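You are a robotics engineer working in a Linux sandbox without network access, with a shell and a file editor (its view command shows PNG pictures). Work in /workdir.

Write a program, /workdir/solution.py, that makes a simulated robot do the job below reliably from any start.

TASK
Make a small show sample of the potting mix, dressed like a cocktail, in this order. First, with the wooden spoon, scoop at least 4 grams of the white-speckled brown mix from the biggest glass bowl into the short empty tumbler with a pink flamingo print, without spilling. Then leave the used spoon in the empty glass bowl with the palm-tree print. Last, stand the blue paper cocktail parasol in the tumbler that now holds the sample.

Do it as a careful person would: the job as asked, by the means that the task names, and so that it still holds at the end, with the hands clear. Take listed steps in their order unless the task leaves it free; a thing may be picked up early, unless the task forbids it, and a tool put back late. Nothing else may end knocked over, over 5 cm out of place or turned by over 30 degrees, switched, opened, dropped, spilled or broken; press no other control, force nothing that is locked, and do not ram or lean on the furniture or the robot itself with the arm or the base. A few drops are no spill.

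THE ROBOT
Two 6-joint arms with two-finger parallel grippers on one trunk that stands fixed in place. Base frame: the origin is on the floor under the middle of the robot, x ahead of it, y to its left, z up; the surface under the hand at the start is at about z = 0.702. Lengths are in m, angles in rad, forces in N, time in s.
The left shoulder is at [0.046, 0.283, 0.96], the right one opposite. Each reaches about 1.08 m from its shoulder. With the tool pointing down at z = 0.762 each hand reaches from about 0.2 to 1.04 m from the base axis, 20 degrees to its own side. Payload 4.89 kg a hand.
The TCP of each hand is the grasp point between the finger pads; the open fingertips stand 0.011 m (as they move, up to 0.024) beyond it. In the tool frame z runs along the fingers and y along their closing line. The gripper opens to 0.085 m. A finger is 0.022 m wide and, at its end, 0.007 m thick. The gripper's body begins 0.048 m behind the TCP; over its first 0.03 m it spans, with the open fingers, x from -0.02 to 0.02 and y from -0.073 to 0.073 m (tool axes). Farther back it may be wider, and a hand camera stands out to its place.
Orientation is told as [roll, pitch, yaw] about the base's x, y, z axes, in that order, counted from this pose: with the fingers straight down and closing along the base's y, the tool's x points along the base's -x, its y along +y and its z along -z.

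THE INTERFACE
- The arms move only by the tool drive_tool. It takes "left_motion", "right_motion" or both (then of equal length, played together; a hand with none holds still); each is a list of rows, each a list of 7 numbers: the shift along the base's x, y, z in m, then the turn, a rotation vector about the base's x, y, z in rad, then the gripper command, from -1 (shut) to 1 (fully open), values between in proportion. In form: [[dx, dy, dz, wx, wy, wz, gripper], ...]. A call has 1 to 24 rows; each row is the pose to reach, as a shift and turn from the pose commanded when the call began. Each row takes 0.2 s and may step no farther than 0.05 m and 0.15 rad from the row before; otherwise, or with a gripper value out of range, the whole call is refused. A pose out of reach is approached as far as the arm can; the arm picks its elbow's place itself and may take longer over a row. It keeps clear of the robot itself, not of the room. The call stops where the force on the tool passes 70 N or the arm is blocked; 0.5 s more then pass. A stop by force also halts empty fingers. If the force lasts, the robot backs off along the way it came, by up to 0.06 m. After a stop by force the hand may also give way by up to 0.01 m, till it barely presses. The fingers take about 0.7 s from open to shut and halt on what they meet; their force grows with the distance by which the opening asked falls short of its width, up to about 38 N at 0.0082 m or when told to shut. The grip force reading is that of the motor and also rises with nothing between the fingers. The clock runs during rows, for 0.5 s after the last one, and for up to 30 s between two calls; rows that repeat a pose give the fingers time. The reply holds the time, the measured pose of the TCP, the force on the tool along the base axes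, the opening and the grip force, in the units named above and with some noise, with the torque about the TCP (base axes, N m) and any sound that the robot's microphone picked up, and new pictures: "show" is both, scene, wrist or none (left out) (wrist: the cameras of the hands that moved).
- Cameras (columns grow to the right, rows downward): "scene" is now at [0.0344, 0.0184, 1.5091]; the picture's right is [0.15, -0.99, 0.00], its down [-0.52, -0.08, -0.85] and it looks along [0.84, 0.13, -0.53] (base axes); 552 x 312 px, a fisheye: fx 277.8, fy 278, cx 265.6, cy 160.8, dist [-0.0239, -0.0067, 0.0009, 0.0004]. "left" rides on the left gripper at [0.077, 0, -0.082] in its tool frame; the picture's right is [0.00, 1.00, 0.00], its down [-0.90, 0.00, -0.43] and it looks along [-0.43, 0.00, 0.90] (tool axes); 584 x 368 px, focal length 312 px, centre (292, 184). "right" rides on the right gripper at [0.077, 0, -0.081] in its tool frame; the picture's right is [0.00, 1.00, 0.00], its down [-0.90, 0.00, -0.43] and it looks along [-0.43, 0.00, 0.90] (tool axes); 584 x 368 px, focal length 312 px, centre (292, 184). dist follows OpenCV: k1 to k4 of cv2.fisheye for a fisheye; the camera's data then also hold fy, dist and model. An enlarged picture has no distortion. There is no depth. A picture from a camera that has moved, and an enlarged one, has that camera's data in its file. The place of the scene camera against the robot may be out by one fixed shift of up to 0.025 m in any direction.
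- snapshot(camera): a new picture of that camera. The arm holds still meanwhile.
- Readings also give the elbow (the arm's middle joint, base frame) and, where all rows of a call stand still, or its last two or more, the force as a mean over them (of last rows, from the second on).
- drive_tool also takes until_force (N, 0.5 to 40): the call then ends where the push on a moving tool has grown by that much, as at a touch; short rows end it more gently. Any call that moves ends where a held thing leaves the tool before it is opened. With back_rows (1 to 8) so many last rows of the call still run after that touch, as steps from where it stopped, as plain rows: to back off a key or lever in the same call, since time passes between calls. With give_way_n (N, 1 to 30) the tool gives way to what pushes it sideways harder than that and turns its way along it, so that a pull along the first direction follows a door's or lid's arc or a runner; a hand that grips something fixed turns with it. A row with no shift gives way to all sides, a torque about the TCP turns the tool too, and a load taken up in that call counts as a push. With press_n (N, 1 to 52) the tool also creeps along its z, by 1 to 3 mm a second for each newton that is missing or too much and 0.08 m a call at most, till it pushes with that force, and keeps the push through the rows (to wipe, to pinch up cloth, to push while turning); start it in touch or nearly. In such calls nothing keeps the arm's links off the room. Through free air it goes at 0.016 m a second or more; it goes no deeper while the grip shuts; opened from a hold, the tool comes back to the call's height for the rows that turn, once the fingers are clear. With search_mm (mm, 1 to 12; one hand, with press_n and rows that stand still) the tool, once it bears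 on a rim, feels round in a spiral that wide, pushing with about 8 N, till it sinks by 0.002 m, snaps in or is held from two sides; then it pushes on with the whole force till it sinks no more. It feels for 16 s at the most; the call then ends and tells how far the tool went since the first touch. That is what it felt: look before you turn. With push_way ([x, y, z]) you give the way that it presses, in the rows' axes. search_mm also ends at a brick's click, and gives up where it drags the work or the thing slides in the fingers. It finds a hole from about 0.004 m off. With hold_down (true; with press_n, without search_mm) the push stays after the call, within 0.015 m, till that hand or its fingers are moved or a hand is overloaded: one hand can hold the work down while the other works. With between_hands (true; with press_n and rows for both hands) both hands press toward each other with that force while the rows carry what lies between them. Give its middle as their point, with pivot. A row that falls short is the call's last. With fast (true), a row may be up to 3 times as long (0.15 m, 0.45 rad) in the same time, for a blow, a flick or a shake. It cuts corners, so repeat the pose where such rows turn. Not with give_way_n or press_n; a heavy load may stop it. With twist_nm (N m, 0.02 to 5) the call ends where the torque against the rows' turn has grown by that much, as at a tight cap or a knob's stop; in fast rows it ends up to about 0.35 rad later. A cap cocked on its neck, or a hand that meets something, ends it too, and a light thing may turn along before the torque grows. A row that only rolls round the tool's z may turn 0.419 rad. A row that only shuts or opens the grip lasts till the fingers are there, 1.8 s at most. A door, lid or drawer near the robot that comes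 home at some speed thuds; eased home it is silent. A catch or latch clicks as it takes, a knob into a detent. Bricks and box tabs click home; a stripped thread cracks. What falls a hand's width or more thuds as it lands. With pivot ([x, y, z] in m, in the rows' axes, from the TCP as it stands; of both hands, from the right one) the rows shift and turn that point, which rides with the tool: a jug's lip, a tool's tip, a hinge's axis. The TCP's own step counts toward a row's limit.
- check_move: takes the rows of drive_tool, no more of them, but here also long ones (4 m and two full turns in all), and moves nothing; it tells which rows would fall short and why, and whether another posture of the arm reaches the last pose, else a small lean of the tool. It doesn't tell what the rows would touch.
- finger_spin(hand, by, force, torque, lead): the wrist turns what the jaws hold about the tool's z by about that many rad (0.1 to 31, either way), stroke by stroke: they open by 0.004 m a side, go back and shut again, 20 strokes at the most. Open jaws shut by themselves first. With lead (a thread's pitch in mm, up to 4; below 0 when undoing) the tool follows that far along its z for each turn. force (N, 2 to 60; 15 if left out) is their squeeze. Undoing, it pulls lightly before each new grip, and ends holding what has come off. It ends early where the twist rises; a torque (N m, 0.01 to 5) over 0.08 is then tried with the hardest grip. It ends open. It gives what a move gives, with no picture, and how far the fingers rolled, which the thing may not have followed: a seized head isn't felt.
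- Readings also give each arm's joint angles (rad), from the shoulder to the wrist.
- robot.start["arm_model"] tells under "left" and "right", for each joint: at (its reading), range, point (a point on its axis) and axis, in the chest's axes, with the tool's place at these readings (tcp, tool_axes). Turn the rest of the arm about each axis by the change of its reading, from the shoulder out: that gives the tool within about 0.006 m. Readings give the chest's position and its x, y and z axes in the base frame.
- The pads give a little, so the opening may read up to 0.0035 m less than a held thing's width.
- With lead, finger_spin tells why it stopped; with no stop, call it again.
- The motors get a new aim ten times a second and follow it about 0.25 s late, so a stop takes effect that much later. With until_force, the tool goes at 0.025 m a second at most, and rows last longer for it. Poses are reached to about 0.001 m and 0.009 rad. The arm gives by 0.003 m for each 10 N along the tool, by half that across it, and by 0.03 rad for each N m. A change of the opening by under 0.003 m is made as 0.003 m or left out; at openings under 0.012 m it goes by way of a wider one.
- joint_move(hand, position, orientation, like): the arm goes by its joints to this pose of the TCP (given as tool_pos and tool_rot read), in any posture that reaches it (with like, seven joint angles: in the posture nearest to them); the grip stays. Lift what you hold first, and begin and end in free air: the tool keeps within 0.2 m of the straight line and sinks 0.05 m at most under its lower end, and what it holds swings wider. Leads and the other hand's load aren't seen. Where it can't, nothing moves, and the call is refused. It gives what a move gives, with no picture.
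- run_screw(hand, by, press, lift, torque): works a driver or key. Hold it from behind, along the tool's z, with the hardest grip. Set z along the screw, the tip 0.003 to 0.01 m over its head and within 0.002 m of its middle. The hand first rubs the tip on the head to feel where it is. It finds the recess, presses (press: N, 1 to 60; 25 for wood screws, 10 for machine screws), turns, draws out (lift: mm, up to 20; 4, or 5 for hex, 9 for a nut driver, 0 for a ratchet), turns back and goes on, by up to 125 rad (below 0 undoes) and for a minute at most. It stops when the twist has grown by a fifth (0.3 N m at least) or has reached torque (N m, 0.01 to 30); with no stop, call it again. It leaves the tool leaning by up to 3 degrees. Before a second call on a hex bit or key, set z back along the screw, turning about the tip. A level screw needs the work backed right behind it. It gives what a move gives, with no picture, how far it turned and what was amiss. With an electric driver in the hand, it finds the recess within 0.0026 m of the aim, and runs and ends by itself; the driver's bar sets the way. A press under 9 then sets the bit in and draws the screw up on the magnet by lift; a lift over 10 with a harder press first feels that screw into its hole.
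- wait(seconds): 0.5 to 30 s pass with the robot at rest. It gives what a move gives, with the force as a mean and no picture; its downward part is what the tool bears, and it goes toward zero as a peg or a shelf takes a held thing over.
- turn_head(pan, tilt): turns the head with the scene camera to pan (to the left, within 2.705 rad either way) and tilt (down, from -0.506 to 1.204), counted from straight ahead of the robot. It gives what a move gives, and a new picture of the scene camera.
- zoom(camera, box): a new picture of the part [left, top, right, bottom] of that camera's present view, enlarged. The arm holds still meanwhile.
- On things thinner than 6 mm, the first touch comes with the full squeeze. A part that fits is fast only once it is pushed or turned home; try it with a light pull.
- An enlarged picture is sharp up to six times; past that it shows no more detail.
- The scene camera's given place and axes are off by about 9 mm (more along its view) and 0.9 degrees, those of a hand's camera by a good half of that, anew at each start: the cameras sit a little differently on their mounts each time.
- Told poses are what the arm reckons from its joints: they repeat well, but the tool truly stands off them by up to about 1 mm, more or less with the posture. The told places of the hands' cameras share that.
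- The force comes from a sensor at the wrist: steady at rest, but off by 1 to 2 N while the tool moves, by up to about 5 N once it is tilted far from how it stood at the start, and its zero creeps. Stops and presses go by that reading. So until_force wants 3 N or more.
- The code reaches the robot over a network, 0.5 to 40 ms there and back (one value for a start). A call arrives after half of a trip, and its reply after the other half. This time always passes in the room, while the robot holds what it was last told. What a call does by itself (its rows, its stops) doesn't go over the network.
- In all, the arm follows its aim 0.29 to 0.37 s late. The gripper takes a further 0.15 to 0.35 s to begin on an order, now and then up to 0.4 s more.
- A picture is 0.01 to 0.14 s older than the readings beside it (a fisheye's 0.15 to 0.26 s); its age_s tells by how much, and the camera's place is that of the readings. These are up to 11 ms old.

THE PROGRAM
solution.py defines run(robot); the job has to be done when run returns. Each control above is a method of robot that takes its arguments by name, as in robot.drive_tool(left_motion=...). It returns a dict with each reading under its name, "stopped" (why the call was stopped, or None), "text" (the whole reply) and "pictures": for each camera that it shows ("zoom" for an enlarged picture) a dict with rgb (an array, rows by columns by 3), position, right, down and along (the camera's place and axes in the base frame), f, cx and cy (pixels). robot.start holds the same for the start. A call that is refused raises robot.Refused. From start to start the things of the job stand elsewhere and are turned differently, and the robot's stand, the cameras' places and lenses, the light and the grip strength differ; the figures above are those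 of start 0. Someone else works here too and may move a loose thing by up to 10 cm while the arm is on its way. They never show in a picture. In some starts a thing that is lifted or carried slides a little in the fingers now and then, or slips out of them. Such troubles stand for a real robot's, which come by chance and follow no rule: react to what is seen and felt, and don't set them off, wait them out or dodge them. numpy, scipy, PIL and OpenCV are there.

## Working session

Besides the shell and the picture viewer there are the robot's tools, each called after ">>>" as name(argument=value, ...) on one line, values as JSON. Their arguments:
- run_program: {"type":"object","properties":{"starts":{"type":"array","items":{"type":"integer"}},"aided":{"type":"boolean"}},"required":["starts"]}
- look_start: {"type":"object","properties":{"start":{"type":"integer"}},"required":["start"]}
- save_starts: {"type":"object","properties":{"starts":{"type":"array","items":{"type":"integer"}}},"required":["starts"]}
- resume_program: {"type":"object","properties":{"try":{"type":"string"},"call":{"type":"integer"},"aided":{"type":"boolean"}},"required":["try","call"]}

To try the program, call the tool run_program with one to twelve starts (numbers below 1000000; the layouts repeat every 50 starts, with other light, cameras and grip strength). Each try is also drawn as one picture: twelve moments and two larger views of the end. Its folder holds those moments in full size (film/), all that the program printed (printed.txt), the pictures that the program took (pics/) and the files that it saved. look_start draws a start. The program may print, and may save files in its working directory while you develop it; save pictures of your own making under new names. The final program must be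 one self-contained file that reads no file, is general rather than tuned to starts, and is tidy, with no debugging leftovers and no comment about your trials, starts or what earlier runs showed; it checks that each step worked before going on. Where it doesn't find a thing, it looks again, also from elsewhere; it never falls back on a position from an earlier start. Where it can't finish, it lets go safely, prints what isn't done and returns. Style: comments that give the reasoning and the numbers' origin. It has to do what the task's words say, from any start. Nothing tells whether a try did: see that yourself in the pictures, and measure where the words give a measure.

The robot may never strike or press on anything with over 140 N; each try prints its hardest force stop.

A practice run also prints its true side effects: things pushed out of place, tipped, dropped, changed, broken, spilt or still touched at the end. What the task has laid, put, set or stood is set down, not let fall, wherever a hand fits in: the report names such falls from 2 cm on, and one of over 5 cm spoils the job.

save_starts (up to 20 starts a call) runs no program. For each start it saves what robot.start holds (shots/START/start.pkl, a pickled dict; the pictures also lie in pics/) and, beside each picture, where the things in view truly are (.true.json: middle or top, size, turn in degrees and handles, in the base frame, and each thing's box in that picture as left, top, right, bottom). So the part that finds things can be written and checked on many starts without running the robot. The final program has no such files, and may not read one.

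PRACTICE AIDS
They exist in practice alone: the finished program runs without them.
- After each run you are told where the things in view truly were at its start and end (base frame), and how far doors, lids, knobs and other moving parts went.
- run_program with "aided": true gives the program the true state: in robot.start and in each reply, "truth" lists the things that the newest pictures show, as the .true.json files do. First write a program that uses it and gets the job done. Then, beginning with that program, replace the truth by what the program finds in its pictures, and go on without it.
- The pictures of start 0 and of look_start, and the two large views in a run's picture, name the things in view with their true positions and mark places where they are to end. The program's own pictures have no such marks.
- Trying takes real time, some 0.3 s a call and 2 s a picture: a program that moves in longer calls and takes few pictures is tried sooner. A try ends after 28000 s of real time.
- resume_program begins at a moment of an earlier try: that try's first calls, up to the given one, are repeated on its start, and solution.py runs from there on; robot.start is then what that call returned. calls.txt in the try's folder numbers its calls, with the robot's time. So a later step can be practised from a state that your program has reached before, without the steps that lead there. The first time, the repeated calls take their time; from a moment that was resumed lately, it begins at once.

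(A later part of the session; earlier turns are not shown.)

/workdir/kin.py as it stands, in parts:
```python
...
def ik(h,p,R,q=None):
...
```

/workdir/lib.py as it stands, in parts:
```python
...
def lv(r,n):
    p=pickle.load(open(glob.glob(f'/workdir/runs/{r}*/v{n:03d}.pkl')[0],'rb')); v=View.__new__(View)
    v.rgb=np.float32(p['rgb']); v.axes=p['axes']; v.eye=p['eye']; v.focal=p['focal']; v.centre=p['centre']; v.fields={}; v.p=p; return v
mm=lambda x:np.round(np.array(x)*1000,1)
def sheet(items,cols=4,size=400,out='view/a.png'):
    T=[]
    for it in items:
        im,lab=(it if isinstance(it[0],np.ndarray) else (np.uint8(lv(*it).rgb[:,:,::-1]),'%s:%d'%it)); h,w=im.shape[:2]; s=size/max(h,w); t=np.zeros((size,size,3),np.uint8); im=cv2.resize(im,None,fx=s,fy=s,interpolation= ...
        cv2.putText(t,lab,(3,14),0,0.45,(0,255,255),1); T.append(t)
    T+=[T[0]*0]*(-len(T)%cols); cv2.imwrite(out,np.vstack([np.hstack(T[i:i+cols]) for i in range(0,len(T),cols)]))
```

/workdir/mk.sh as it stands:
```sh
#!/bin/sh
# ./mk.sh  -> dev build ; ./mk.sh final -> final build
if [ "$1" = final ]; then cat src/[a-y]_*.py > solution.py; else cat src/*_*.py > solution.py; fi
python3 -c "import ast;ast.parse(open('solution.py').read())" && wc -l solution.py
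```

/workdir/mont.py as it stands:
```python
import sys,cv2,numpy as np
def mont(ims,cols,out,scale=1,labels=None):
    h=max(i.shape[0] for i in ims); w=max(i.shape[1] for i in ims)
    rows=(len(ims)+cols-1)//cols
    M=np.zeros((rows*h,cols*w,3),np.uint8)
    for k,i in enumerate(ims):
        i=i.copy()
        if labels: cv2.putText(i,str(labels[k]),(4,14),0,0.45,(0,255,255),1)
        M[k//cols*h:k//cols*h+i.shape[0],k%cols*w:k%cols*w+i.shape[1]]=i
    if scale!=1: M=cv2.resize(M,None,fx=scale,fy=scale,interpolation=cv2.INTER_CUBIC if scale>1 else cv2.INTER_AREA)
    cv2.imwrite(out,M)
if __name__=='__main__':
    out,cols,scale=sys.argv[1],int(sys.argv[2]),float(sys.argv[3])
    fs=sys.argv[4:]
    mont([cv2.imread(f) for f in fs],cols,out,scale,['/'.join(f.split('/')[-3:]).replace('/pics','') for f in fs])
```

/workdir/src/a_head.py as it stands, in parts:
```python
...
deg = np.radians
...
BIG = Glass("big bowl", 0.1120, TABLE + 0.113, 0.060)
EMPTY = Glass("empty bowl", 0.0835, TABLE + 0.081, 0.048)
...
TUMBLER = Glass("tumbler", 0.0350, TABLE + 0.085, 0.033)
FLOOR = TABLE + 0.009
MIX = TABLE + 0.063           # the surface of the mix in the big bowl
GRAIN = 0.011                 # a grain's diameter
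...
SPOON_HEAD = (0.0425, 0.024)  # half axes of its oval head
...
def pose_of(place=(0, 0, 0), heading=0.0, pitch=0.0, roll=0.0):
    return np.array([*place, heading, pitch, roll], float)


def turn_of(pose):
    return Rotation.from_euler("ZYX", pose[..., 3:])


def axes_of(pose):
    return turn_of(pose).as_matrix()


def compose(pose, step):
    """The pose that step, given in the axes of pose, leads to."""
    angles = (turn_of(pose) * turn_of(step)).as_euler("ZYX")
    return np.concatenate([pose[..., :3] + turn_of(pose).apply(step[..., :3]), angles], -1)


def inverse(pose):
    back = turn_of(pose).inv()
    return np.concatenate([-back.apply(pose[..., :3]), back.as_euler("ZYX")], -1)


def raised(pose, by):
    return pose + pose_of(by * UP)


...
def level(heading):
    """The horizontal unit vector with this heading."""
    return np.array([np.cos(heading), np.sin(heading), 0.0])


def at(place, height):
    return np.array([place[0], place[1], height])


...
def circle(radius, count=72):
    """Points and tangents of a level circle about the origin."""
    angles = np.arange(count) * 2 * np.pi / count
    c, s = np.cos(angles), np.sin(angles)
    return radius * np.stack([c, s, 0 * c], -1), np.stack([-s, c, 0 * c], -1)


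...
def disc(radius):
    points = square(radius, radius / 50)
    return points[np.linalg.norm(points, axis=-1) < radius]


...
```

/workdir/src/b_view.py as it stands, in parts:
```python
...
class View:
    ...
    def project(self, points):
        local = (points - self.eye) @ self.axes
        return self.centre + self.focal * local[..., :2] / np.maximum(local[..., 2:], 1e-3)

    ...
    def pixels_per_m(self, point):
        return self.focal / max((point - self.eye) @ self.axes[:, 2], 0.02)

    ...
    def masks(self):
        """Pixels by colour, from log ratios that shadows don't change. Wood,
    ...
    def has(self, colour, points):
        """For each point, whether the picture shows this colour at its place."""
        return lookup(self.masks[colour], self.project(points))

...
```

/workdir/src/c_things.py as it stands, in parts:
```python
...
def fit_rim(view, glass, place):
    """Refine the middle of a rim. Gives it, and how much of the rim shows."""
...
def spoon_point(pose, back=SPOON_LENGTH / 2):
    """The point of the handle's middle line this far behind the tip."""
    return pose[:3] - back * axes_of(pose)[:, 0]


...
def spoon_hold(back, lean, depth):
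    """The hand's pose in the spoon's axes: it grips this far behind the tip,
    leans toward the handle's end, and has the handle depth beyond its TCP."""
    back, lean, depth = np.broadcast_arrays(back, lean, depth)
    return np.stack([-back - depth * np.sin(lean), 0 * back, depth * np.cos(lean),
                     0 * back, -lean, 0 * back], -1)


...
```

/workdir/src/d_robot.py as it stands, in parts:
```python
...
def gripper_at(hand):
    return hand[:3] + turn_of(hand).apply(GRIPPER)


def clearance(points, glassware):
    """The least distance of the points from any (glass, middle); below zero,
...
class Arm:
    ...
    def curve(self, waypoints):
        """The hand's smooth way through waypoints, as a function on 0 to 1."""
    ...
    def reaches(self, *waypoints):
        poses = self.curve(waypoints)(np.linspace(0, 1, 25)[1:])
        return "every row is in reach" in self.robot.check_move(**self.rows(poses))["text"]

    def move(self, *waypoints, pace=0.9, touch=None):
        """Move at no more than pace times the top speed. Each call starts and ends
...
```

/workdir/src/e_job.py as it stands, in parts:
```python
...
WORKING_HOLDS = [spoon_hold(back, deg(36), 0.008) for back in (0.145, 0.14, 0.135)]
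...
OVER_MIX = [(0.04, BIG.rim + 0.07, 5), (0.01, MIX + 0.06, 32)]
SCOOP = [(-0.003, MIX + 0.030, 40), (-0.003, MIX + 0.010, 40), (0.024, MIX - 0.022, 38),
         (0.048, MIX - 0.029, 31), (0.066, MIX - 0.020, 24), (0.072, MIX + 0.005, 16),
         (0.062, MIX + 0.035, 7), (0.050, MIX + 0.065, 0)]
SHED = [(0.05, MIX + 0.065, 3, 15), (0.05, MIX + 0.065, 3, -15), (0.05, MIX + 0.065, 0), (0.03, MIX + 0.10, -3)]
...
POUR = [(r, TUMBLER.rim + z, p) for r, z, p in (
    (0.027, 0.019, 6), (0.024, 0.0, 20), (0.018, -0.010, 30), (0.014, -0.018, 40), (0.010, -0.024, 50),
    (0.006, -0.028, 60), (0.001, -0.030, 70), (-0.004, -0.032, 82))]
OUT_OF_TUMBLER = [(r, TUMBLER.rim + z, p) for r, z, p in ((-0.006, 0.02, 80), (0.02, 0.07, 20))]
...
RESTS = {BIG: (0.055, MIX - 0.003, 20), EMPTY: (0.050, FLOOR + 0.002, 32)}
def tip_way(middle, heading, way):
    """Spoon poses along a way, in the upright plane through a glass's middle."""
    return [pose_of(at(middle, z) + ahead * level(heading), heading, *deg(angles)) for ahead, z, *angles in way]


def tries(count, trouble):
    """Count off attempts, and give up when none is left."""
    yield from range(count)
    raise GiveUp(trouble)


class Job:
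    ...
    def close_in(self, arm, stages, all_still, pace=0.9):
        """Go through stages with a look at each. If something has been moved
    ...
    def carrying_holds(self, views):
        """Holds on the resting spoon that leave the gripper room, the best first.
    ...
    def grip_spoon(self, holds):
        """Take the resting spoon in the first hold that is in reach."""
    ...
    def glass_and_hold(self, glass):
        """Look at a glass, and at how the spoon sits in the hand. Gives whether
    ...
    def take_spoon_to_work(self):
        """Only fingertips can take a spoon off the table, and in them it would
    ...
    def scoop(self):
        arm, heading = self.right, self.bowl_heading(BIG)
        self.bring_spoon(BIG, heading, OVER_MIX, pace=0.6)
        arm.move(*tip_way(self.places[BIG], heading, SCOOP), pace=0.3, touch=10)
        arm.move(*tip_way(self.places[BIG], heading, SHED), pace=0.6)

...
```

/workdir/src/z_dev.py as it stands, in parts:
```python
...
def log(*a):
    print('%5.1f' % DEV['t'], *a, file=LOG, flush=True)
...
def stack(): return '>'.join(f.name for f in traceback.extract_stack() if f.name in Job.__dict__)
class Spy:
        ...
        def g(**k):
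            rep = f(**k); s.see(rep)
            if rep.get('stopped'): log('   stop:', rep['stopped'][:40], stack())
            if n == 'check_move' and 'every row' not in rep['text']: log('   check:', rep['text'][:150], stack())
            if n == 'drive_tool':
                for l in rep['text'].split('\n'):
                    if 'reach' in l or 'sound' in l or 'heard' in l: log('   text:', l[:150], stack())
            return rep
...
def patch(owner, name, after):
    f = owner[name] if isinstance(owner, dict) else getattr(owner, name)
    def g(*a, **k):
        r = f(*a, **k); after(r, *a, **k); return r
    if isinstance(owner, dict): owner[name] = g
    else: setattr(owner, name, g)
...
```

```bash
cd /workdir && cat kin.py; python3 - <<'EOF'
import json,glob
d=json.load(open(glob.glob('/workdir/shots/0/pics/*scene*.true.json')[0]))
print(d.keys())
for k,v in d.items():
    if isinstance(v,list):
        for t in v:
            if isinstance(t,dict) and ('pot' in t['name'] or 'straw' in t['name']): print({a:t[a] for a in t if a in('name','centre','size','middle')})
EOF
```

```text
import numpy as np,pickle
from scipy.spatial.transform import Rotation as Rot
from base import *
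M=pickle.load(open('shots/0/start.pkl','rb'))['arm_model']
CH=np.array([0,0,0.96]); J=[0,1,3,4,5,6]
def fk(h,q):
    m=M[h]; R=np.eye(3); t=np.zeros(3); pts=[];ax=[]
    for k,j in enumerate(J):
        a=unit(m['axis'][j]); p=np.array(m['point'][j])
        pts.append(R@p+t+CH); ax.append(R@a)
        Rj=Rot.from_rotvec(a*(q[k]-m['at'][j])).as_matrix()
        t=t+R@(p-Rj@p); R=R@Rj
    return R@np.array(m['tcp'])+t+CH, R@np.array(m['tool_axes']).T, np.array(pts),np.array(ax)
def ik(h,p,R,q=None):
    m=M[h]; lo,hi=np.array(m['range'])[J].T
    q=np.array(m['at'])[J] if q is None else q.copy()
    for it in range(100):
        p0,Ra,pts,ax=fk(h,q)
        e=np.r_[p-p0,0.3*Rot.from_matrix(R@Ra.T).as_rotvec()]
        if np.linalg.norm(e)<1e-4: break
        Jm=np.vstack([np.cross(ax,p0-pts).T,0.3*ax.T])
        dq=Jm.T@np.linalg.solve(Jm@Jm.T+1e-4*np.eye(6),e)
        q=np.clip(q+dq*min(1,0.25/np.abs(dq).max()),lo,hi)
    return q,np.linalg.norm(e)
def Rz(a): return Rot.from_euler('z',a).as_matrix()
def Ry(a): return Rot.from_euler('y',a).as_matrix()
def Rx(a): return Rot.from_euler('x',a).as_matrix()
def tool(tip,h,th,L,a):
    S=Rz(h)@Ry(th); R=S@Ry(-a)@R0
    return np.array(tip)-S[:,0]*L-R[:,2]*0.015,R
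if __name__=='__main__':
    d=np.radians
    for B in [(0.95,-0.006),(0.95,-0.106),(0.85,-0.106)]:
      for L,a in [(0.16,30),(0.2,20),(0.2,30),(0.24,15),(0.24,20),(0.24,30)]:
        for h in [0,15,30]:
            u=np.array([np.cos(d(h)),np.sin(d(h)),0]); out=[]
            for r,z,th in [(-0.04,0.84,45),(-0.04,0.77,45),(-0.0,0.74,38),(0.05,0.74,27),(0.08,0.77,18),(0.08,0.84,0)]:
                p,R=tool(np.array([*B,z])+u*r,d(h),d(th),L,d(a)); q,e=ik('right',p,R)
                out.append('%.2f'%q[2] if e<1e-3 else 'X%.0f'%(e*1000))
            print(B,L,a,h,out)
dict_keys(['time_s', 'things'])
{'name': 'small nursery pot', 'centre': [0.595, -0.42, 0.744], 'size': [0.095, 0.095, 0.085]}
{'name': 'potted climbing plant', 'centre': [0.79, -0.37, 0.815], 'size': [0.302, 0.312, 0.226]}
{'name': 'spotted paper straw', 'centre': [0.942, 0.115, 0.825], 'size': [0.007, 0.006, 0.23]}
{'name': 'potted tradescantia', 'centre': [0.909, 0.259, 0.863], 'size': [0.268, 0.2, 0.323]}
```

```bash
cd /workdir && cat > t.py <<'EOF'
import kin
exec(open('lib.py').read())
R0=np.diag([-1,1,-1.])
def rch(hand,side='right'):
    q,e=kin.ik(side,hand[:3],axes_of(hand)@R0); return ('%.2f'%q[2] if e<1e-3 else 'X%.0f'%(e*1000))
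if __name__=='__main__':
  for B in [(0.95,-0.006),(0.95,-0.106),(0.9,-0.106),(1.0,0.0)]:
    h=np.arctan2(B[1]+.283,B[0]-.046)+deg(5)
    for hold in [spoon_hold(.22,0,.01),spoon_hold(.22,0,.02),spoon_hold(.22,deg(10),.02),spoon_hold(.16,0,.02),WORKING_HOLDS[0]]:
        out=[]
        for way in [(0.055,MIX-.003,20),(0.055,.76+.14,24),(0.055,.97,24),(0.055,.97,5),(0.055,.93,5),(0.045,BIG.rim+.07,5),(0.055,BIG.rim,20),(-0.003,MIX+.03,40),(0.01,MIX+.06,32),(0.048,MIX-.029,31),(0.072,MIX+.005,16)]:
            out.append(rch(compose(tip_way(B,h,[way])[0],hold)))
        print(B,mm(hold[[0,2]]),np.degrees(hold[4]),out)
EOF
python3 t.py
```

```text
(0.95, -0.006) [-220.   10.] 0.0 ['X104', 'X843', 'X856', '0.57', '0.68', '0.83', 'X213', 'X751', 'X791', 'X801', 'X13']
(0.95, -0.006) [-220.   20.] 0.0 ['X151', 'X845', 'X858', '0.53', '0.65', '0.81', 'X334', 'X753', 'X793', 'X802', 'X68']
(0.95, -0.006) [-223.5   19.7] -10.0 ['0.59', 'X896', 'X908', '0.88', '0.96', '1.08', '0.48', 'X804', 'X844', 'X853', '0.66']
(0.95, -0.006) [-160.   20.] 0.0 ['X870', 'X855', 'X866', 'X248', 'X141', '0.30', 'X869', 'X761', 'X802', 'X817', 'X893']
(0.95, -0.006) [-149.7    6.5] -36.0 ['0.95', '0.63', '0.42', '1.13', '1.17', '1.25', '0.91', '0.45', '0.73', '0.61', '0.96']
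(0.95, -0.106) [-220.   10.] 0.0 ['0.53', 'X836', 'X849', '0.82', '0.91', '1.03', '0.41', 'X744', 'X785', 'X794', '0.60']
(0.95, -0.106) [-220.   20.] 0.0 ['0.48', 'X838', 'X851', '0.79', '0.88', '1.01', '0.34', 'X746', 'X787', 'X794', '0.57']
(0.95, -0.106) [-223.5   19.7] -10.0 ['0.85', '0.17', 'X902', '1.06', '1.13', '1.24', '0.77', 'X797', '0.33', '0.23', '0.90']
(0.95, -0.106) [-160.   20.] 0.0 ['X292', 'X846', 'X857', '0.31', '0.48', '0.68', 'X859', 'X752', 'X793', 'X807', 'X213']
(0.95, -0.106) [-149.7    6.5] -36.0 ['1.13', '0.88', '0.73', '1.28', '1.33', '1.40', '1.10', '0.75', '0.95', '0.87', '1.14']
(0.9, -0.106) [-220.   10.] 0.0 ['0.87', '0.28', 'X842', '1.06', '1.13', '1.24', '0.79', 'X738', '0.43', '0.34', '0.91']
(0.9, -0.106) [-220.   20.] 0.0 ['0.84', '0.08', 'X845', '1.04', '1.11', '1.22', '0.75', 'X740', '0.33', '0.22', '0.89']
(0.9, -0.106) [-223.5   19.7] -10.0 ['1.10', '0.68', '0.40', '1.26', '1.32', '1.42', '1.03', '0.41', '0.74', '0.72', '1.14']
(0.9, -0.106) [-160.   20.] 0.0 ['0.43', 'X836', 'X847', '0.73', '0.82', '0.96', '0.27', 'X743', 'X785', 'X797', '0.49']
(0.9, -0.106) [-149.7    6.5] -36.0 ['1.34', '1.11', '0.98', '1.46', '1.50', '1.57', '1.31', '1.02', '1.17', '1.11', '1.34']
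(1.0, 0.0) [-220.   10.] 0.0 ['X866', 'X854', 'X867', 'X138', '0.07', '0.47', 'X866', 'X762', 'X801', 'X814', 'X890']
(1.0, 0.0) [-220.   20.] 0.0 ['X867', 'X857', 'X870', 'X174', 'X50', '0.44', 'X867', 'X764', 'X803', 'X815', 'X890']
(1.0, 0.0) [-223.5   19.7] -10.0 ['X133', 'X906', 'X919', '0.57', '0.67', '0.83', 'X224', 'X814', 'X854', 'X864', 'X52']
(1.0, 0.0) [-160.   20.] 0.0 ['X884', 'X870', 'X881', 'X961', 'X957', 'X319', 'X882', 'X776', 'X815', 'X832', 'X908']
(1.0, 0.0) [-149.7    6.5] -36.0 ['0.64', 'X79', 'X231', '0.89', '0.94', '1.03', '0.59', 'X235', '0.25', 'X115', '0.65']
```

```bash
cd /workdir && cat > t.py <<'EOF'
exec(open('lib.py').read())
import re,sys
items=[]
for f in sorted(glob.glob('runs/022_*/log.txt')):
    r=f.split('/')[1]
    for l in open(f):
        m=re.search(r'count (\d+) ([\d.]+)',l)
        if m:
            v=lv(r,int(m[1])); items.append((np.uint8(v.rgb[:,:,::-1]),f'{r[4:]} {m[1]} {m[2]}'))
print(v.rgb.shape)
sheet(items,cols=4,size=400)
EOF
python3 t.py
```

```text
(368, 584, 3)
```

View /workdir/view/a.png

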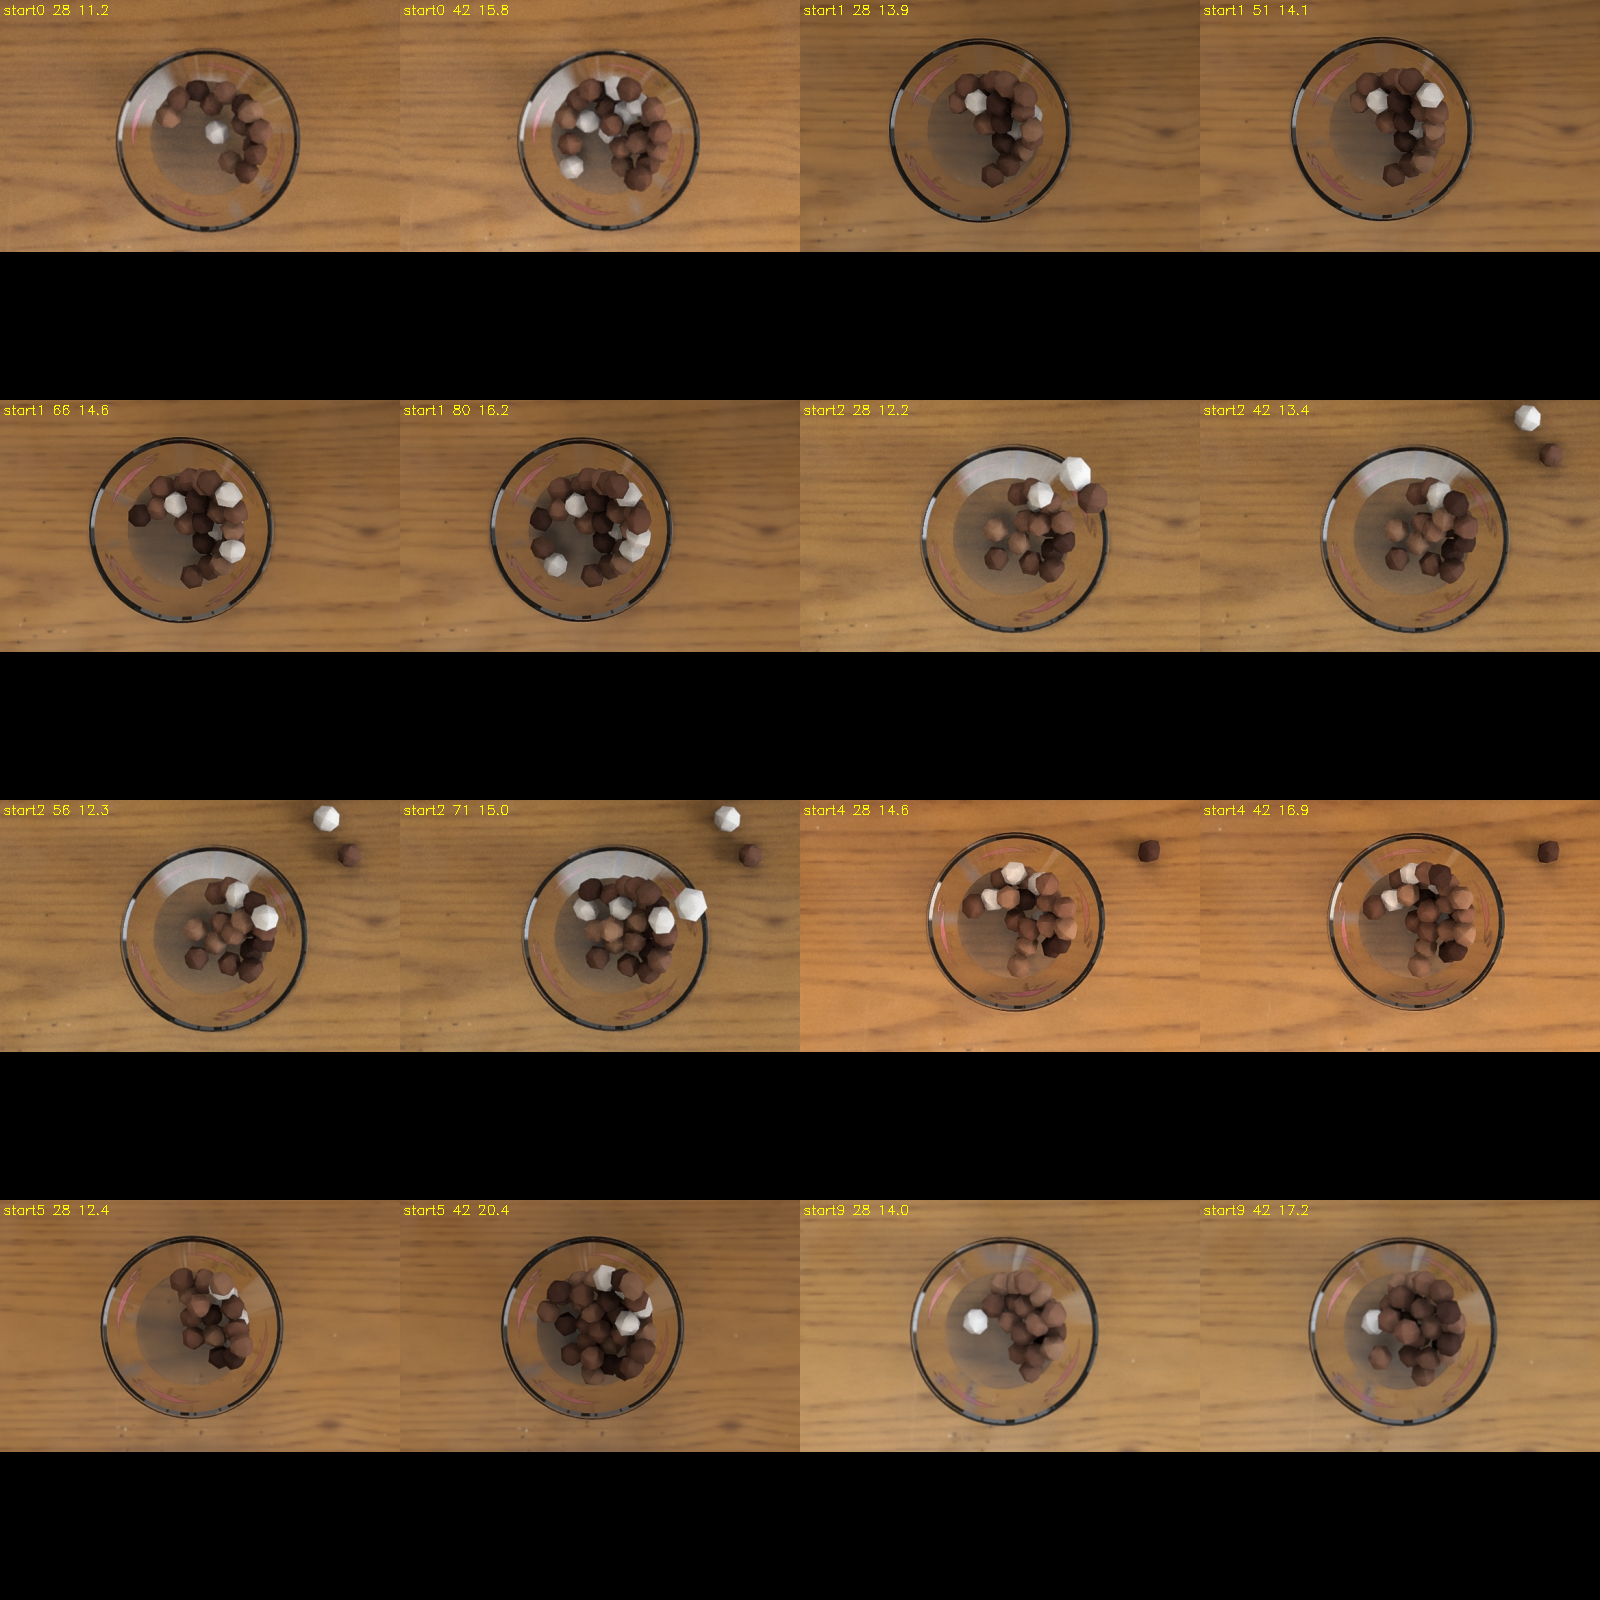

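```bash
cd /workdir && cat > t.py <<'EOF'
exec(open('lib.py').read())
import re,sys
def crop(v,pt,half,size=300):
    c=v.project(pt); r=half*v.pixels_per_m(pt)
    M=np.array([[size/2/r,0,size/2-c[0]*size/2/r],[0,size/2/r,size/2-c[1]*size/2/r]])
    return cv2.warpAffine(np.uint8(v.rgb[:,:,::-1]),M,(size,size),flags=cv2.INTER_CUBIC)
if __name__=='__main__':
  items=[]
  for f in sorted(glob.glob('runs/%s_*/log.txt'%sys.argv[1])):
    r=f.split('/')[1]
    for n in [int(m) for m in re.findall(r'scooped (\d+)',open(f).read())][:int(sys.argv[2])]:
        for k in (0,2):
            v=lv(r,n+k); sp=compose(v.p['right'],inverse(v.p['hold']))
            items.append((crop(v,spoon_point(sp,0.035),0.065),f'{r[4:]} {n+k}'))
  sheet(items,cols=4,size=300)
EOF
cp t.py loads.py; python3 loads.py 022 2
```

```text
(no output)
```

View /workdir/view/a.png

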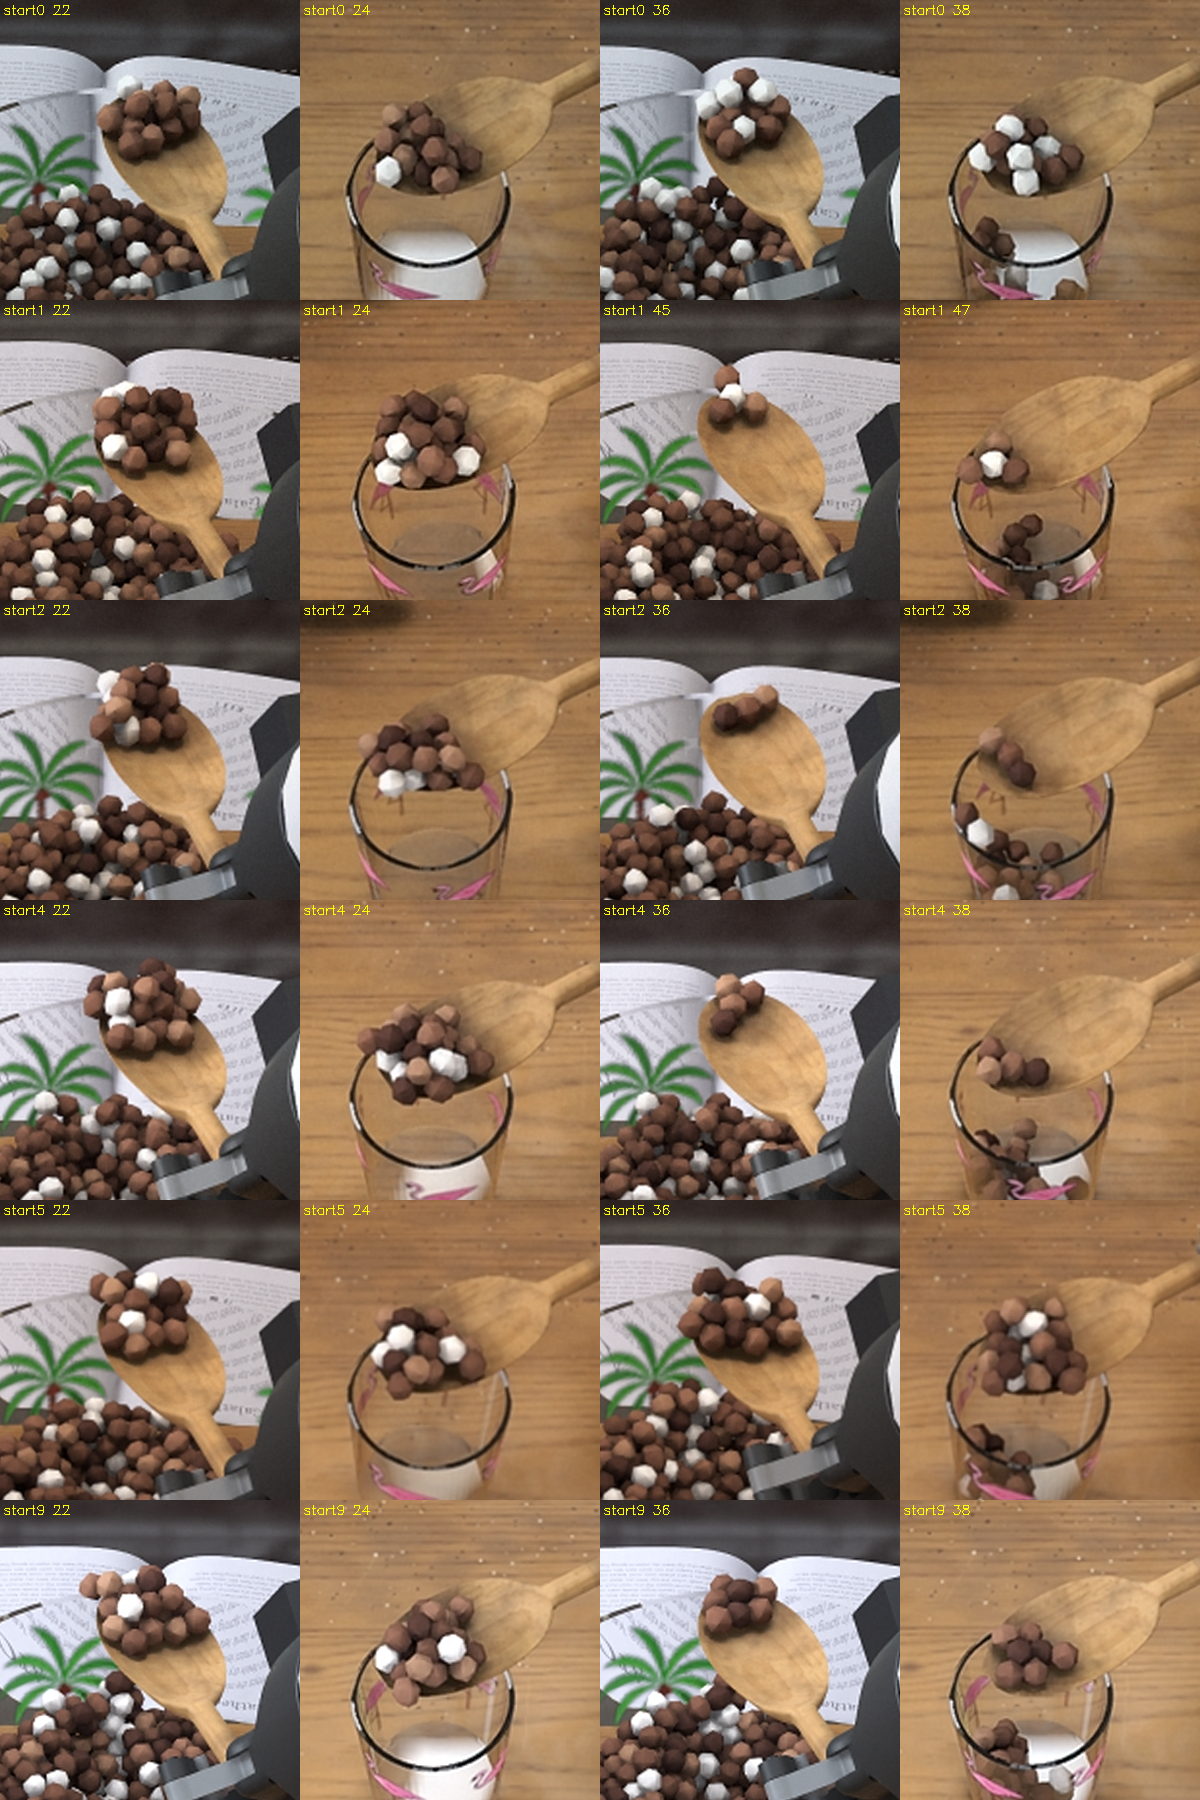

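```bash
cd /workdir && cat > t.py <<'EOF'
import kin
exec(open('lib.py').read())
R0=np.diag([-1,1,-1.])
def rch(hand,side='right'):
    q,e=kin.ik(side,hand[:3],axes_of(hand)@R0); return (q[2] if e<1e-3 else -1)
B=at((0.95,-0.006),BIG.rim); h=np.arctan2(B[1]+.283,B[0]-.046)+deg(5)
def head_pts(p):
    a=np.linspace(0,2*np.pi,40); P=np.stack([SPOON_HEAD[0]*(np.cos(a)-1),SPOON_HEAD[1]*np.sin(a),0*a],-1)
    return p[:3]+turn_of(p).apply(P)
def handle_pts(p):
    return np.array([spoon_point(p,b) for b in np.arange(.085,.3,.002)])-0.006*axes_of(p)[:,2]
for sw in (0,12,-12,16):
  for hold in WORKING_HOLDS[::2]:
    hh=h+deg(sw); mid=B+0.11*(level(hh)-level(h))
    ps=tip_way(mid,hh,OVER_MIX[1:]+SCOOP+SHED[:2])
    print(sw,mm(hold[0]),'grip',[int(1000*clearance(gripper_at(compose(p,hold)),[(BIG,B)])) for p in ps],'head',[int(1000*clearance(head_pts(p),[(BIG,B)])) for p in ps][3:8],'handle',[int(1000*clearance(handle_pts(p),[(BIG,B)])) for p in ps][3:8],'elbow %.2f'%min(rch(compose(p,hold)) for p in ps))
T=at((0,0),TUMBLER.rim)
for way in (POUR,[(r,TUMBLER.rim+z,p) for r,z,p in ((0.015,0.019,6),(0.015,0.0,20),(0.014,-0.010,30),(0.012,-0.018,40),(0.009,-0.024,50),(0.005,-0.028,60),(0.001,-0.03,70),(-0.004,-0.032,82))]):
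    out=[]
    ring=T+circle(TUMBLER.radius,200)[0]
    for p in tip_way(T,0,way):
        loc=turn_of(p).inv().apply(ring-p[:3]); ins=((loc[:,0]/SPOON_HEAD[0]+1)**2+(loc[:,1]/(SPOON_HEAD[1]+.003))**2<1.1)
        out.append(int(-1000*loc[ins,2].max()) if ins.any() else None)
    print(out)
EOF
python3 t.py
```

```text
0 -149.7 grip [70, 56, 36, 6, 15, 18, 18, 12, 8, 9, 9] head [61, 38, 22, 24, 43] handle [19, 7, 1, 0, 0] elbow 0.41
0 -139.7 grip [64, 50, 30, 12, 22, 22, 21, 17, 16, 17, 17] head [61, 38, 22, 24, 43] handle [19, 7, 1, 0, 0] elbow 0.31
12 -149.7 grip [70, 56, 36, 2, 9, 12, 13, 7, 4, 10, 6] head [47, 29, 16, 17, 36] handle [19, 7, 1, 0, 0] elbow 0.41
12 -139.7 grip [64, 50, 30, 7, 15, 13, 15, 13, 11, 16, 13] head [47, 29, 16, 17, 36] handle [19, 7, 1, 0, 0] elbow 0.32
-12 -149.7 grip [70, 56, 36, 2, 9, 12, 13, 7, 4, 6, 10] head [47, 29, 16, 17, 36] handle [19, 7, 1, 0, 0] elbow 0.42
-12 -139.7 grip [64, 50, 30, 7, 15, 13, 15, 13, 11, 13, 16] head [47, 29, 16, 17, 36] handle [19, 7, 1, 0, 0] elbow 0.33
16 -149.7 grip [70, 56, 36, 1, 7, 10, 12, 6, 3, 9, 5] head [39, 23, 11, 13, 31] handle [19, 7, 1, 0, 0] elbow 0.42
16 -139.7 grip [64, 50, 30, 5, 12, 11, 13, 12, 10, 14, 12] head [39, 23, 11, 13, 31] handle [19, 7, 1, 0, 0] elbow 0.33
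[23, 15, 11, 8, -34, -39, -42, -43]
[22, 12, 9, 7, -35, -39, -42, -43]
```

```bash
cd /workdir && cat > t.py <<'EOF'
exec(open('loads.py').read().split("if __name__")[0])
items=[]
for f in sorted(glob.glob('runs/02[12]_*/log.txt')):
    r=f.split('/')[1]
    for k,m in enumerate(re.finditer(r'count (\d+) ([\d.]+)',open(f).read())):
        v=lv(r,int(m[1])); mid=fit_rim(v,TUMBLER,v.p['places']['tumbler'])[0]
        P=at(mid,FLOOR+GRAIN)+disc(TUMBLER.floor); N=(2*TUMBLER.floor/GRAIN)**2
        print(r,m[1],'brown %.1f white %.1f'%(v.has('brown',P).mean()*N,v.has('white',P).mean()*N))
        if k==0:
            w=lv(r,int(m[1])); w.rgb=w.rgb.copy(); w.rgb[v.masks['brown']>0]*=(1,1.25,0.6); w.rgb[v.masks['white']>0]*=(0.5,0.8,1); w.rgb=np.clip(w.rgb*1.2,0,255)
            items.append((crop(w,at(mid,FLOOR+GRAIN),0.04,400),r))
sheet(items,cols=4,size=400)
EOF
python3 t.py
```

```text
021_start3 27 brown 15.8 white 1.4
022_start0 28 brown 11.2 white 2.0
022_start0 42 brown 15.8 white 3.7
022_start1 28 brown 13.9 white 1.0
022_start1 51 brown 14.1 white 1.9
022_start1 66 brown 14.6 white 3.0
022_start1 80 brown 16.2 white 3.8
022_start2 28 brown 12.2 white 3.0
022_start2 42 brown 13.4 white 2.8
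022_start2 56 brown 12.3 white 4.1
022_start2 71 brown 15.0 white 4.1
022_start4 28 brown 14.6 white 1.5
022_start4 42 brown 16.9 white 1.2
022_start5 28 brown 12.4 white 0.4
022_start5 42 brown 20.4 white 2.0
022_start9 28 brown 14.0 white 1.0
022_start9 42 brown 17.2 white 0.6
```

View /workdir/view/a.png

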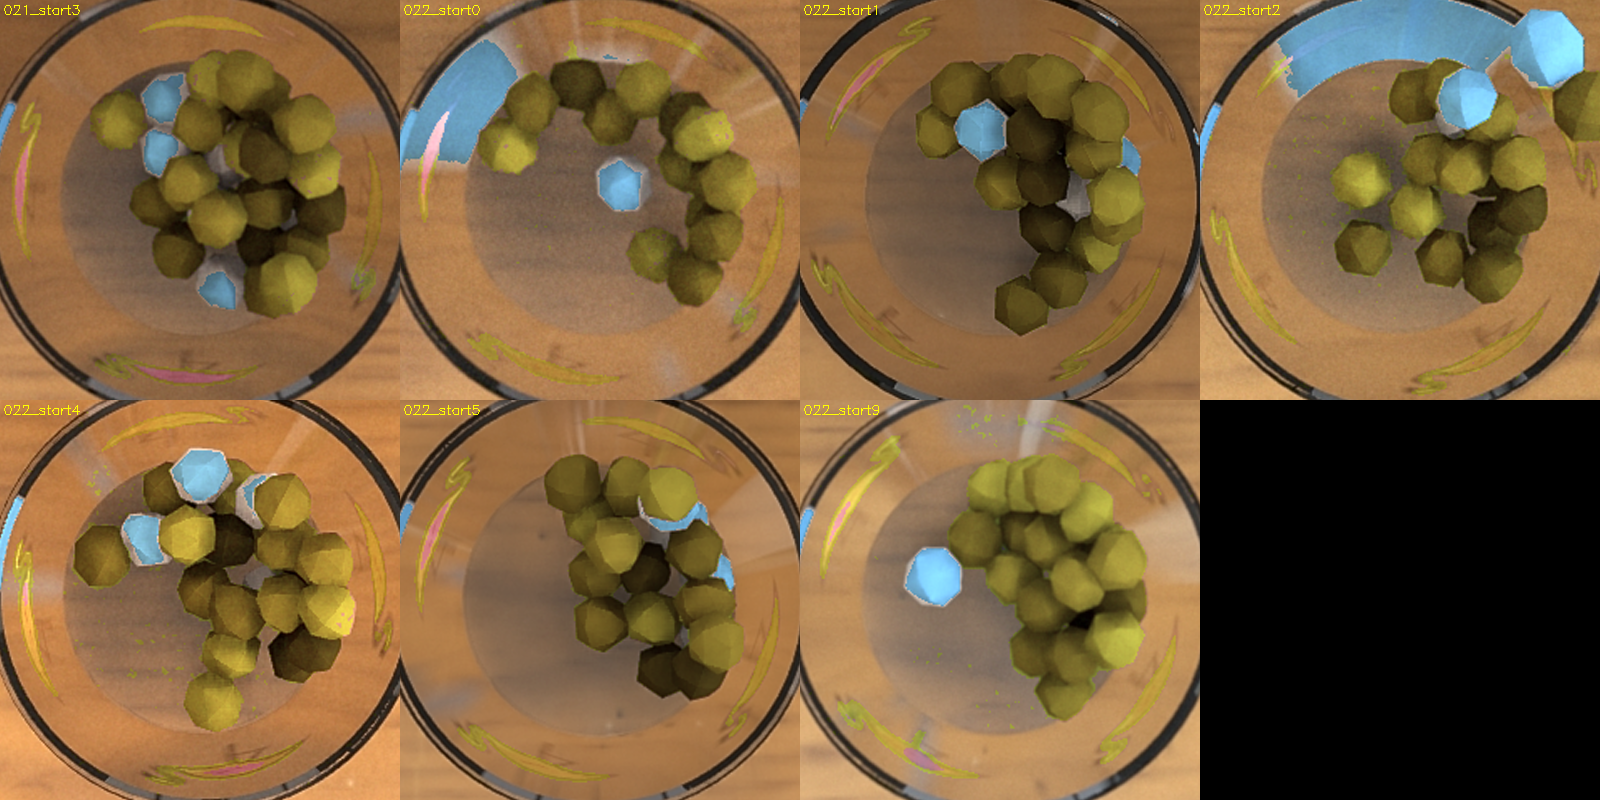

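```bash
cd /workdir && cat > ed.py <<'EOF'
def sub(path, old, new):
    path = 'src/' + {'a':'a_head','b':'b_view','c':'c_things','d':'d_robot','e':'e_job','z':'z_dev'}[path] + '.py'
    s = open(path).read()
    assert s.count(old) == 1, (path, old, s.count(old))
    open(path, 'w').write(s.replace(old, new))
EOF
python3 - <<'EOF'
from ed import sub
sub('d','''    def reaches(self, *waypoints):
        poses = self.curve(waypoints)(np.linspace(0, 1, 25)[1:])
''','''    def reaches(self, target):
        poses = self.curve([target])(np.linspace(0, 1, 25)[1:])
''')
sub('d','''        """Up, across and down. The height clears the plant beside the bowls."""
        over = [raised(p, height - p[2]) for p in (self.place, target) if p[2] < height - 0.01]
''','''        """Up, across and down. The height clears the plant beside the bowls. It
        takes the target's pitch on the way up, which spares reach."""
        over = [pose_of(at(p, height), p[3], *target[4:]) for p in (self.place, target) if p[2] < height - 0.01]
''')
sub('e','''# A grain weighs a third of a gram or more, so 12 make the 4 g; the rest is margin.
ENOUGH = 15
''','''# A grain weighs a third of a gram or more, so 12 make the 4 g. The count of
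# them errs low by about a fifth, which is the margin.
ENOUGH = 12
''')
sub('e','(0.145, 0.14, 0.135)','(0.14, 0.135, 0.13)')
sub('e','''(0.048, MIX - 0.029, 31), (0.066, MIX - 0.020, 24), (0.072, MIX + 0.005, 16),''','''(0.048, MIX - 0.029, 32), (0.066, MIX - 0.020, 25), (0.072, MIX + 0.005, 17),''')
sub('e','''# The pour starts with the load over the opening, and dips the tip in as it
# tilts, so nothing can roll off outside. The grains cling up to about 60 degrees.
OVER_TUMBLER = [(r, TUMBLER.rim + z, p) for r, z, p in ((-0.02, 0.07, -3), (0.026, 0.03, 1))]
POUR = [(r, TUMBLER.rim + z, p) for r, z, p in (
    (0.027, 0.019, 6), (0.024, 0.0, 20), (0.018, -0.010, 30), (0.014, -0.018, 40), (0.010, -0.024, 50),
    (0.006, -0.028, 60), (0.001, -0.030, 70), (-0.004, -0.032, 82))]
''','''# The load lies from 0.04 behind the tip to 0.01 beyond it. The pour starts with
# that over the opening, and dips the tip in as it tilts, so nothing can roll
# off outside. The grains cling up to about 60 degrees.
OVER_TUMBLER = [(r, TUMBLER.rim + z, p) for r, z, p in ((-0.02, 0.07, -3), (0.015, 0.03, 1))]
POUR = [(r, TUMBLER.rim + z, p) for r, z, p in (
    (0.015, 0.019, 6), (0.015, 0.0, 20), (0.014, -0.010, 30), (0.012, -0.018, 40), (0.009, -0.024, 50),
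    (0.005, -0.028, 60), (0.001, -0.030, 70), (-0.004, -0.032, 82))]
''')
sub('e','''100 * max(0, 0.012 - room) + lean + 2 * abs(back - 0.22) + 0.4 * (back < 0.205)''','''100 * max(0, 0.012 - room) + lean / 2 + 3 * abs(back - 0.22) + 0.4 * (back < 0.205)''')
sub('e','''    def grip_spoon(self, holds):
        """Take the resting spoon in the first hold that is in reach."""
        arm = self.right
        grips = ((hold, compose(self.spoon, hold)) for hold in holds)
        hold, grip = next(((h, g) for h, g in grips if arm.reaches(raised(g, 0.14), g)), (None, None))
        if hold is None:
            return False
        arm.width = 0.028
''','''    def grip_spoon(self, holds, glass):
        """Take the resting spoon in the first hold that is in reach, both here
        and, with 0.015 to spare, on the way to its rest in a bowl."""
        arm = self.right
        ahead, _, pitch = RESTS[glass]
        poses = [raised(self.spoon, 0.14), *self.bowl_way(glass, [(ahead + 0.015, glass.rim, pitch)])]
        hold = next((h for h in holds if all(arm.reaches(compose(p, h)) for p in poses)), None)
        if hold is None:
            return False
        grip = compose(self.spoon, hold)
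        arm.width = 0.028
''')
sub('e','''    def bring_spoon(self, glass, heading, way, pace):
        """Bring the held spoon to a glass by stages, following it if it is moved."""
        for _ in tries(6, f"the {glass.name} doesn't stay in sight and in place"):
            if self.close_in(self.right, tip_way(self.places[glass], heading, way),
                             lambda: self.glass_and_hold(glass), pace):
                return

    def bowl_heading(self, glass):
        """Nearly along the right arm, where it reaches farthest."""
        x, y, _ = self.places[glass] - (0.046, -0.283, 0)
        return np.arctan2(y, x) + deg(5)

    def lay_spoon(self, glass):
        """Set the held spoon down with its head in a bowl and its handle on the rim."""
        arm, heading = self.right, self.bowl_heading(glass)
        ahead, height, pitch = RESTS[glass]
        self.bring_spoon(glass, heading, [(ahead - 0.01, glass.rim + 0.07, 5), (ahead, glass.rim, pitch)], pace=0.7)
        # Fingers that would meet the rim keep the handle higher.
        rests = tip_way(self.places[glass], heading, [(ahead, height, pitch + more) for more in range(0, 20, 2)])
''','''    def tip_way(self, glass, way, swing=0.0):
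        """Spoon poses along a way, in an upright plane through a glass's middle,
        or swung aside from that about the near rim."""
        x, y, _ = self.places[glass] - (0.046, -0.283, 0)
        # The far bowls are best reached along the line from the shoulder. By the
        # near tumbler the arm clears its trunk with the spoon pointing left and back.
        heading = deg(120) if glass is TUMBLER else np.arctan2(y, x) + deg(5)
        near = self.places[glass] - glass.radius * level(heading)
        heading += swing
        return [pose_of(at(near, z) + (glass.radius + ahead) * level(heading), heading, *deg(angles))
                for ahead, z, *angles in way]

    def bring_spoon(self, glass, way, pace, swing=0.0):
        """Bring the held spoon to a glass by stages, following it if it is moved."""
        for _ in tries(6, f"the {glass.name} doesn't stay in sight and in place"):
            if self.close_in(self.right, self.tip_way(glass, way, swing), lambda: self.glass_and_hold(glass), pace):
                return

    def lay_spoon(self, glass):
        """Set the held spoon down with its head in a bowl and its handle on the rim."""
        arm = self.right
        ahead, height, pitch = RESTS[glass]
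        self.bring_spoon(glass, [(ahead - 0.01, glass.rim + 0.07, 5), (ahead, glass.rim, pitch)], pace=0.7)
        # Fingers that would meet the rim keep the handle higher.
        rests = self.tip_way(glass, [(ahead, height, pitch + more) for more in range(0, 20, 2)])
''')
sub('e','self.bowl_way(glass,','self.tip_way(glass,')
sub('e','''def tip_way(middle, heading, way):
    """Spoon poses along a way, in the upright plane through a glass's middle."""
    return [pose_of(at(middle, z) + ahead * level(heading), heading, *deg(angles)) for ahead, z, *angles in way]


''','')
sub('e','''                if self.grip_spoon(holds):
                    return
            elif self.grip_spoon(self.carrying_holds(views)):''','''                if self.grip_spoon(holds, BIG):
                    return
            elif self.grip_spoon(self.carrying_holds(views), BIG):''')
sub('e','''    def scoop(self):
        arm, heading = self.right, self.bowl_heading(BIG)
        self.bring_spoon(BIG, heading, OVER_MIX, pace=0.6)
        arm.move(*tip_way(self.places[BIG], heading, SCOOP), pace=0.3, touch=10)
        arm.move(*tip_way(self.places[BIG], heading, SHED), pace=0.6)

    def pour(self):
        # Pointing left and a little back, the arm clears its trunk even by a near tumbler.
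        arm, heading = self.right, deg(120)
        self.bring_spoon(TUMBLER, heading, OVER_TUMBLER, pace=0.9)
        arm.move(*tip_way(self.places[TUMBLER], heading, POUR), pace=0.35)
        arm.move(*tip_way(self.places[TUMBLER], heading, OUT_OF_TUMBLER), pace=0.7)
''','''    def scoop(self, swing):
        self.bring_spoon(BIG, OVER_MIX, 0.6, swing)
        self.right.move(*self.tip_way(BIG, SCOOP, swing), pace=0.3, touch=10)
        self.right.move(*self.tip_way(BIG, SHED, swing), pace=0.6)

    def pour(self):
        self.bring_spoon(TUMBLER, OVER_TUMBLER, pace=0.9)
        self.right.move(*self.tip_way(TUMBLER, POUR), pace=0.35)
        self.right.move(*self.tip_way(TUMBLER, OUT_OF_TUMBLER), pace=0.7)
''')
sub('e','''        for _ in tries(6, "too little mix has reached the tumbler"):
            try:
                self.take_spoon_to_work()
                self.scoop()
''','''        for count in tries(6, "too little mix has reached the tumbler"):
            try:
                self.take_spoon_to_work()
                # A scoop leaves a furrow, so further ones go to either side of it.
                self.scoop(swing=deg((0, 12, -12)[count % 3]))
''')
sub('e','if self.grip_spoon(self.carrying_holds(views)):\n                    self.lay_spoon(EMPTY)','if self.grip_spoon(self.carrying_holds(views), EMPTY):\n                    self.lay_spoon(EMPTY)')
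sub('z',"lambda r, s, h: log('grip'","lambda r, s, h, g: log('grip'")
sub('z',"patch(Job, 'scoop', lambda r, s:","patch(Job, 'scoop', lambda r, s, swing:")
sub('z',"""log('   check:', rep['text'][:150], stack())""","""log('   check:', rep['text'][-60:].replace('\\n', ' '))""")
EOF
./mk.sh
```

```text
1204 solution.py
```

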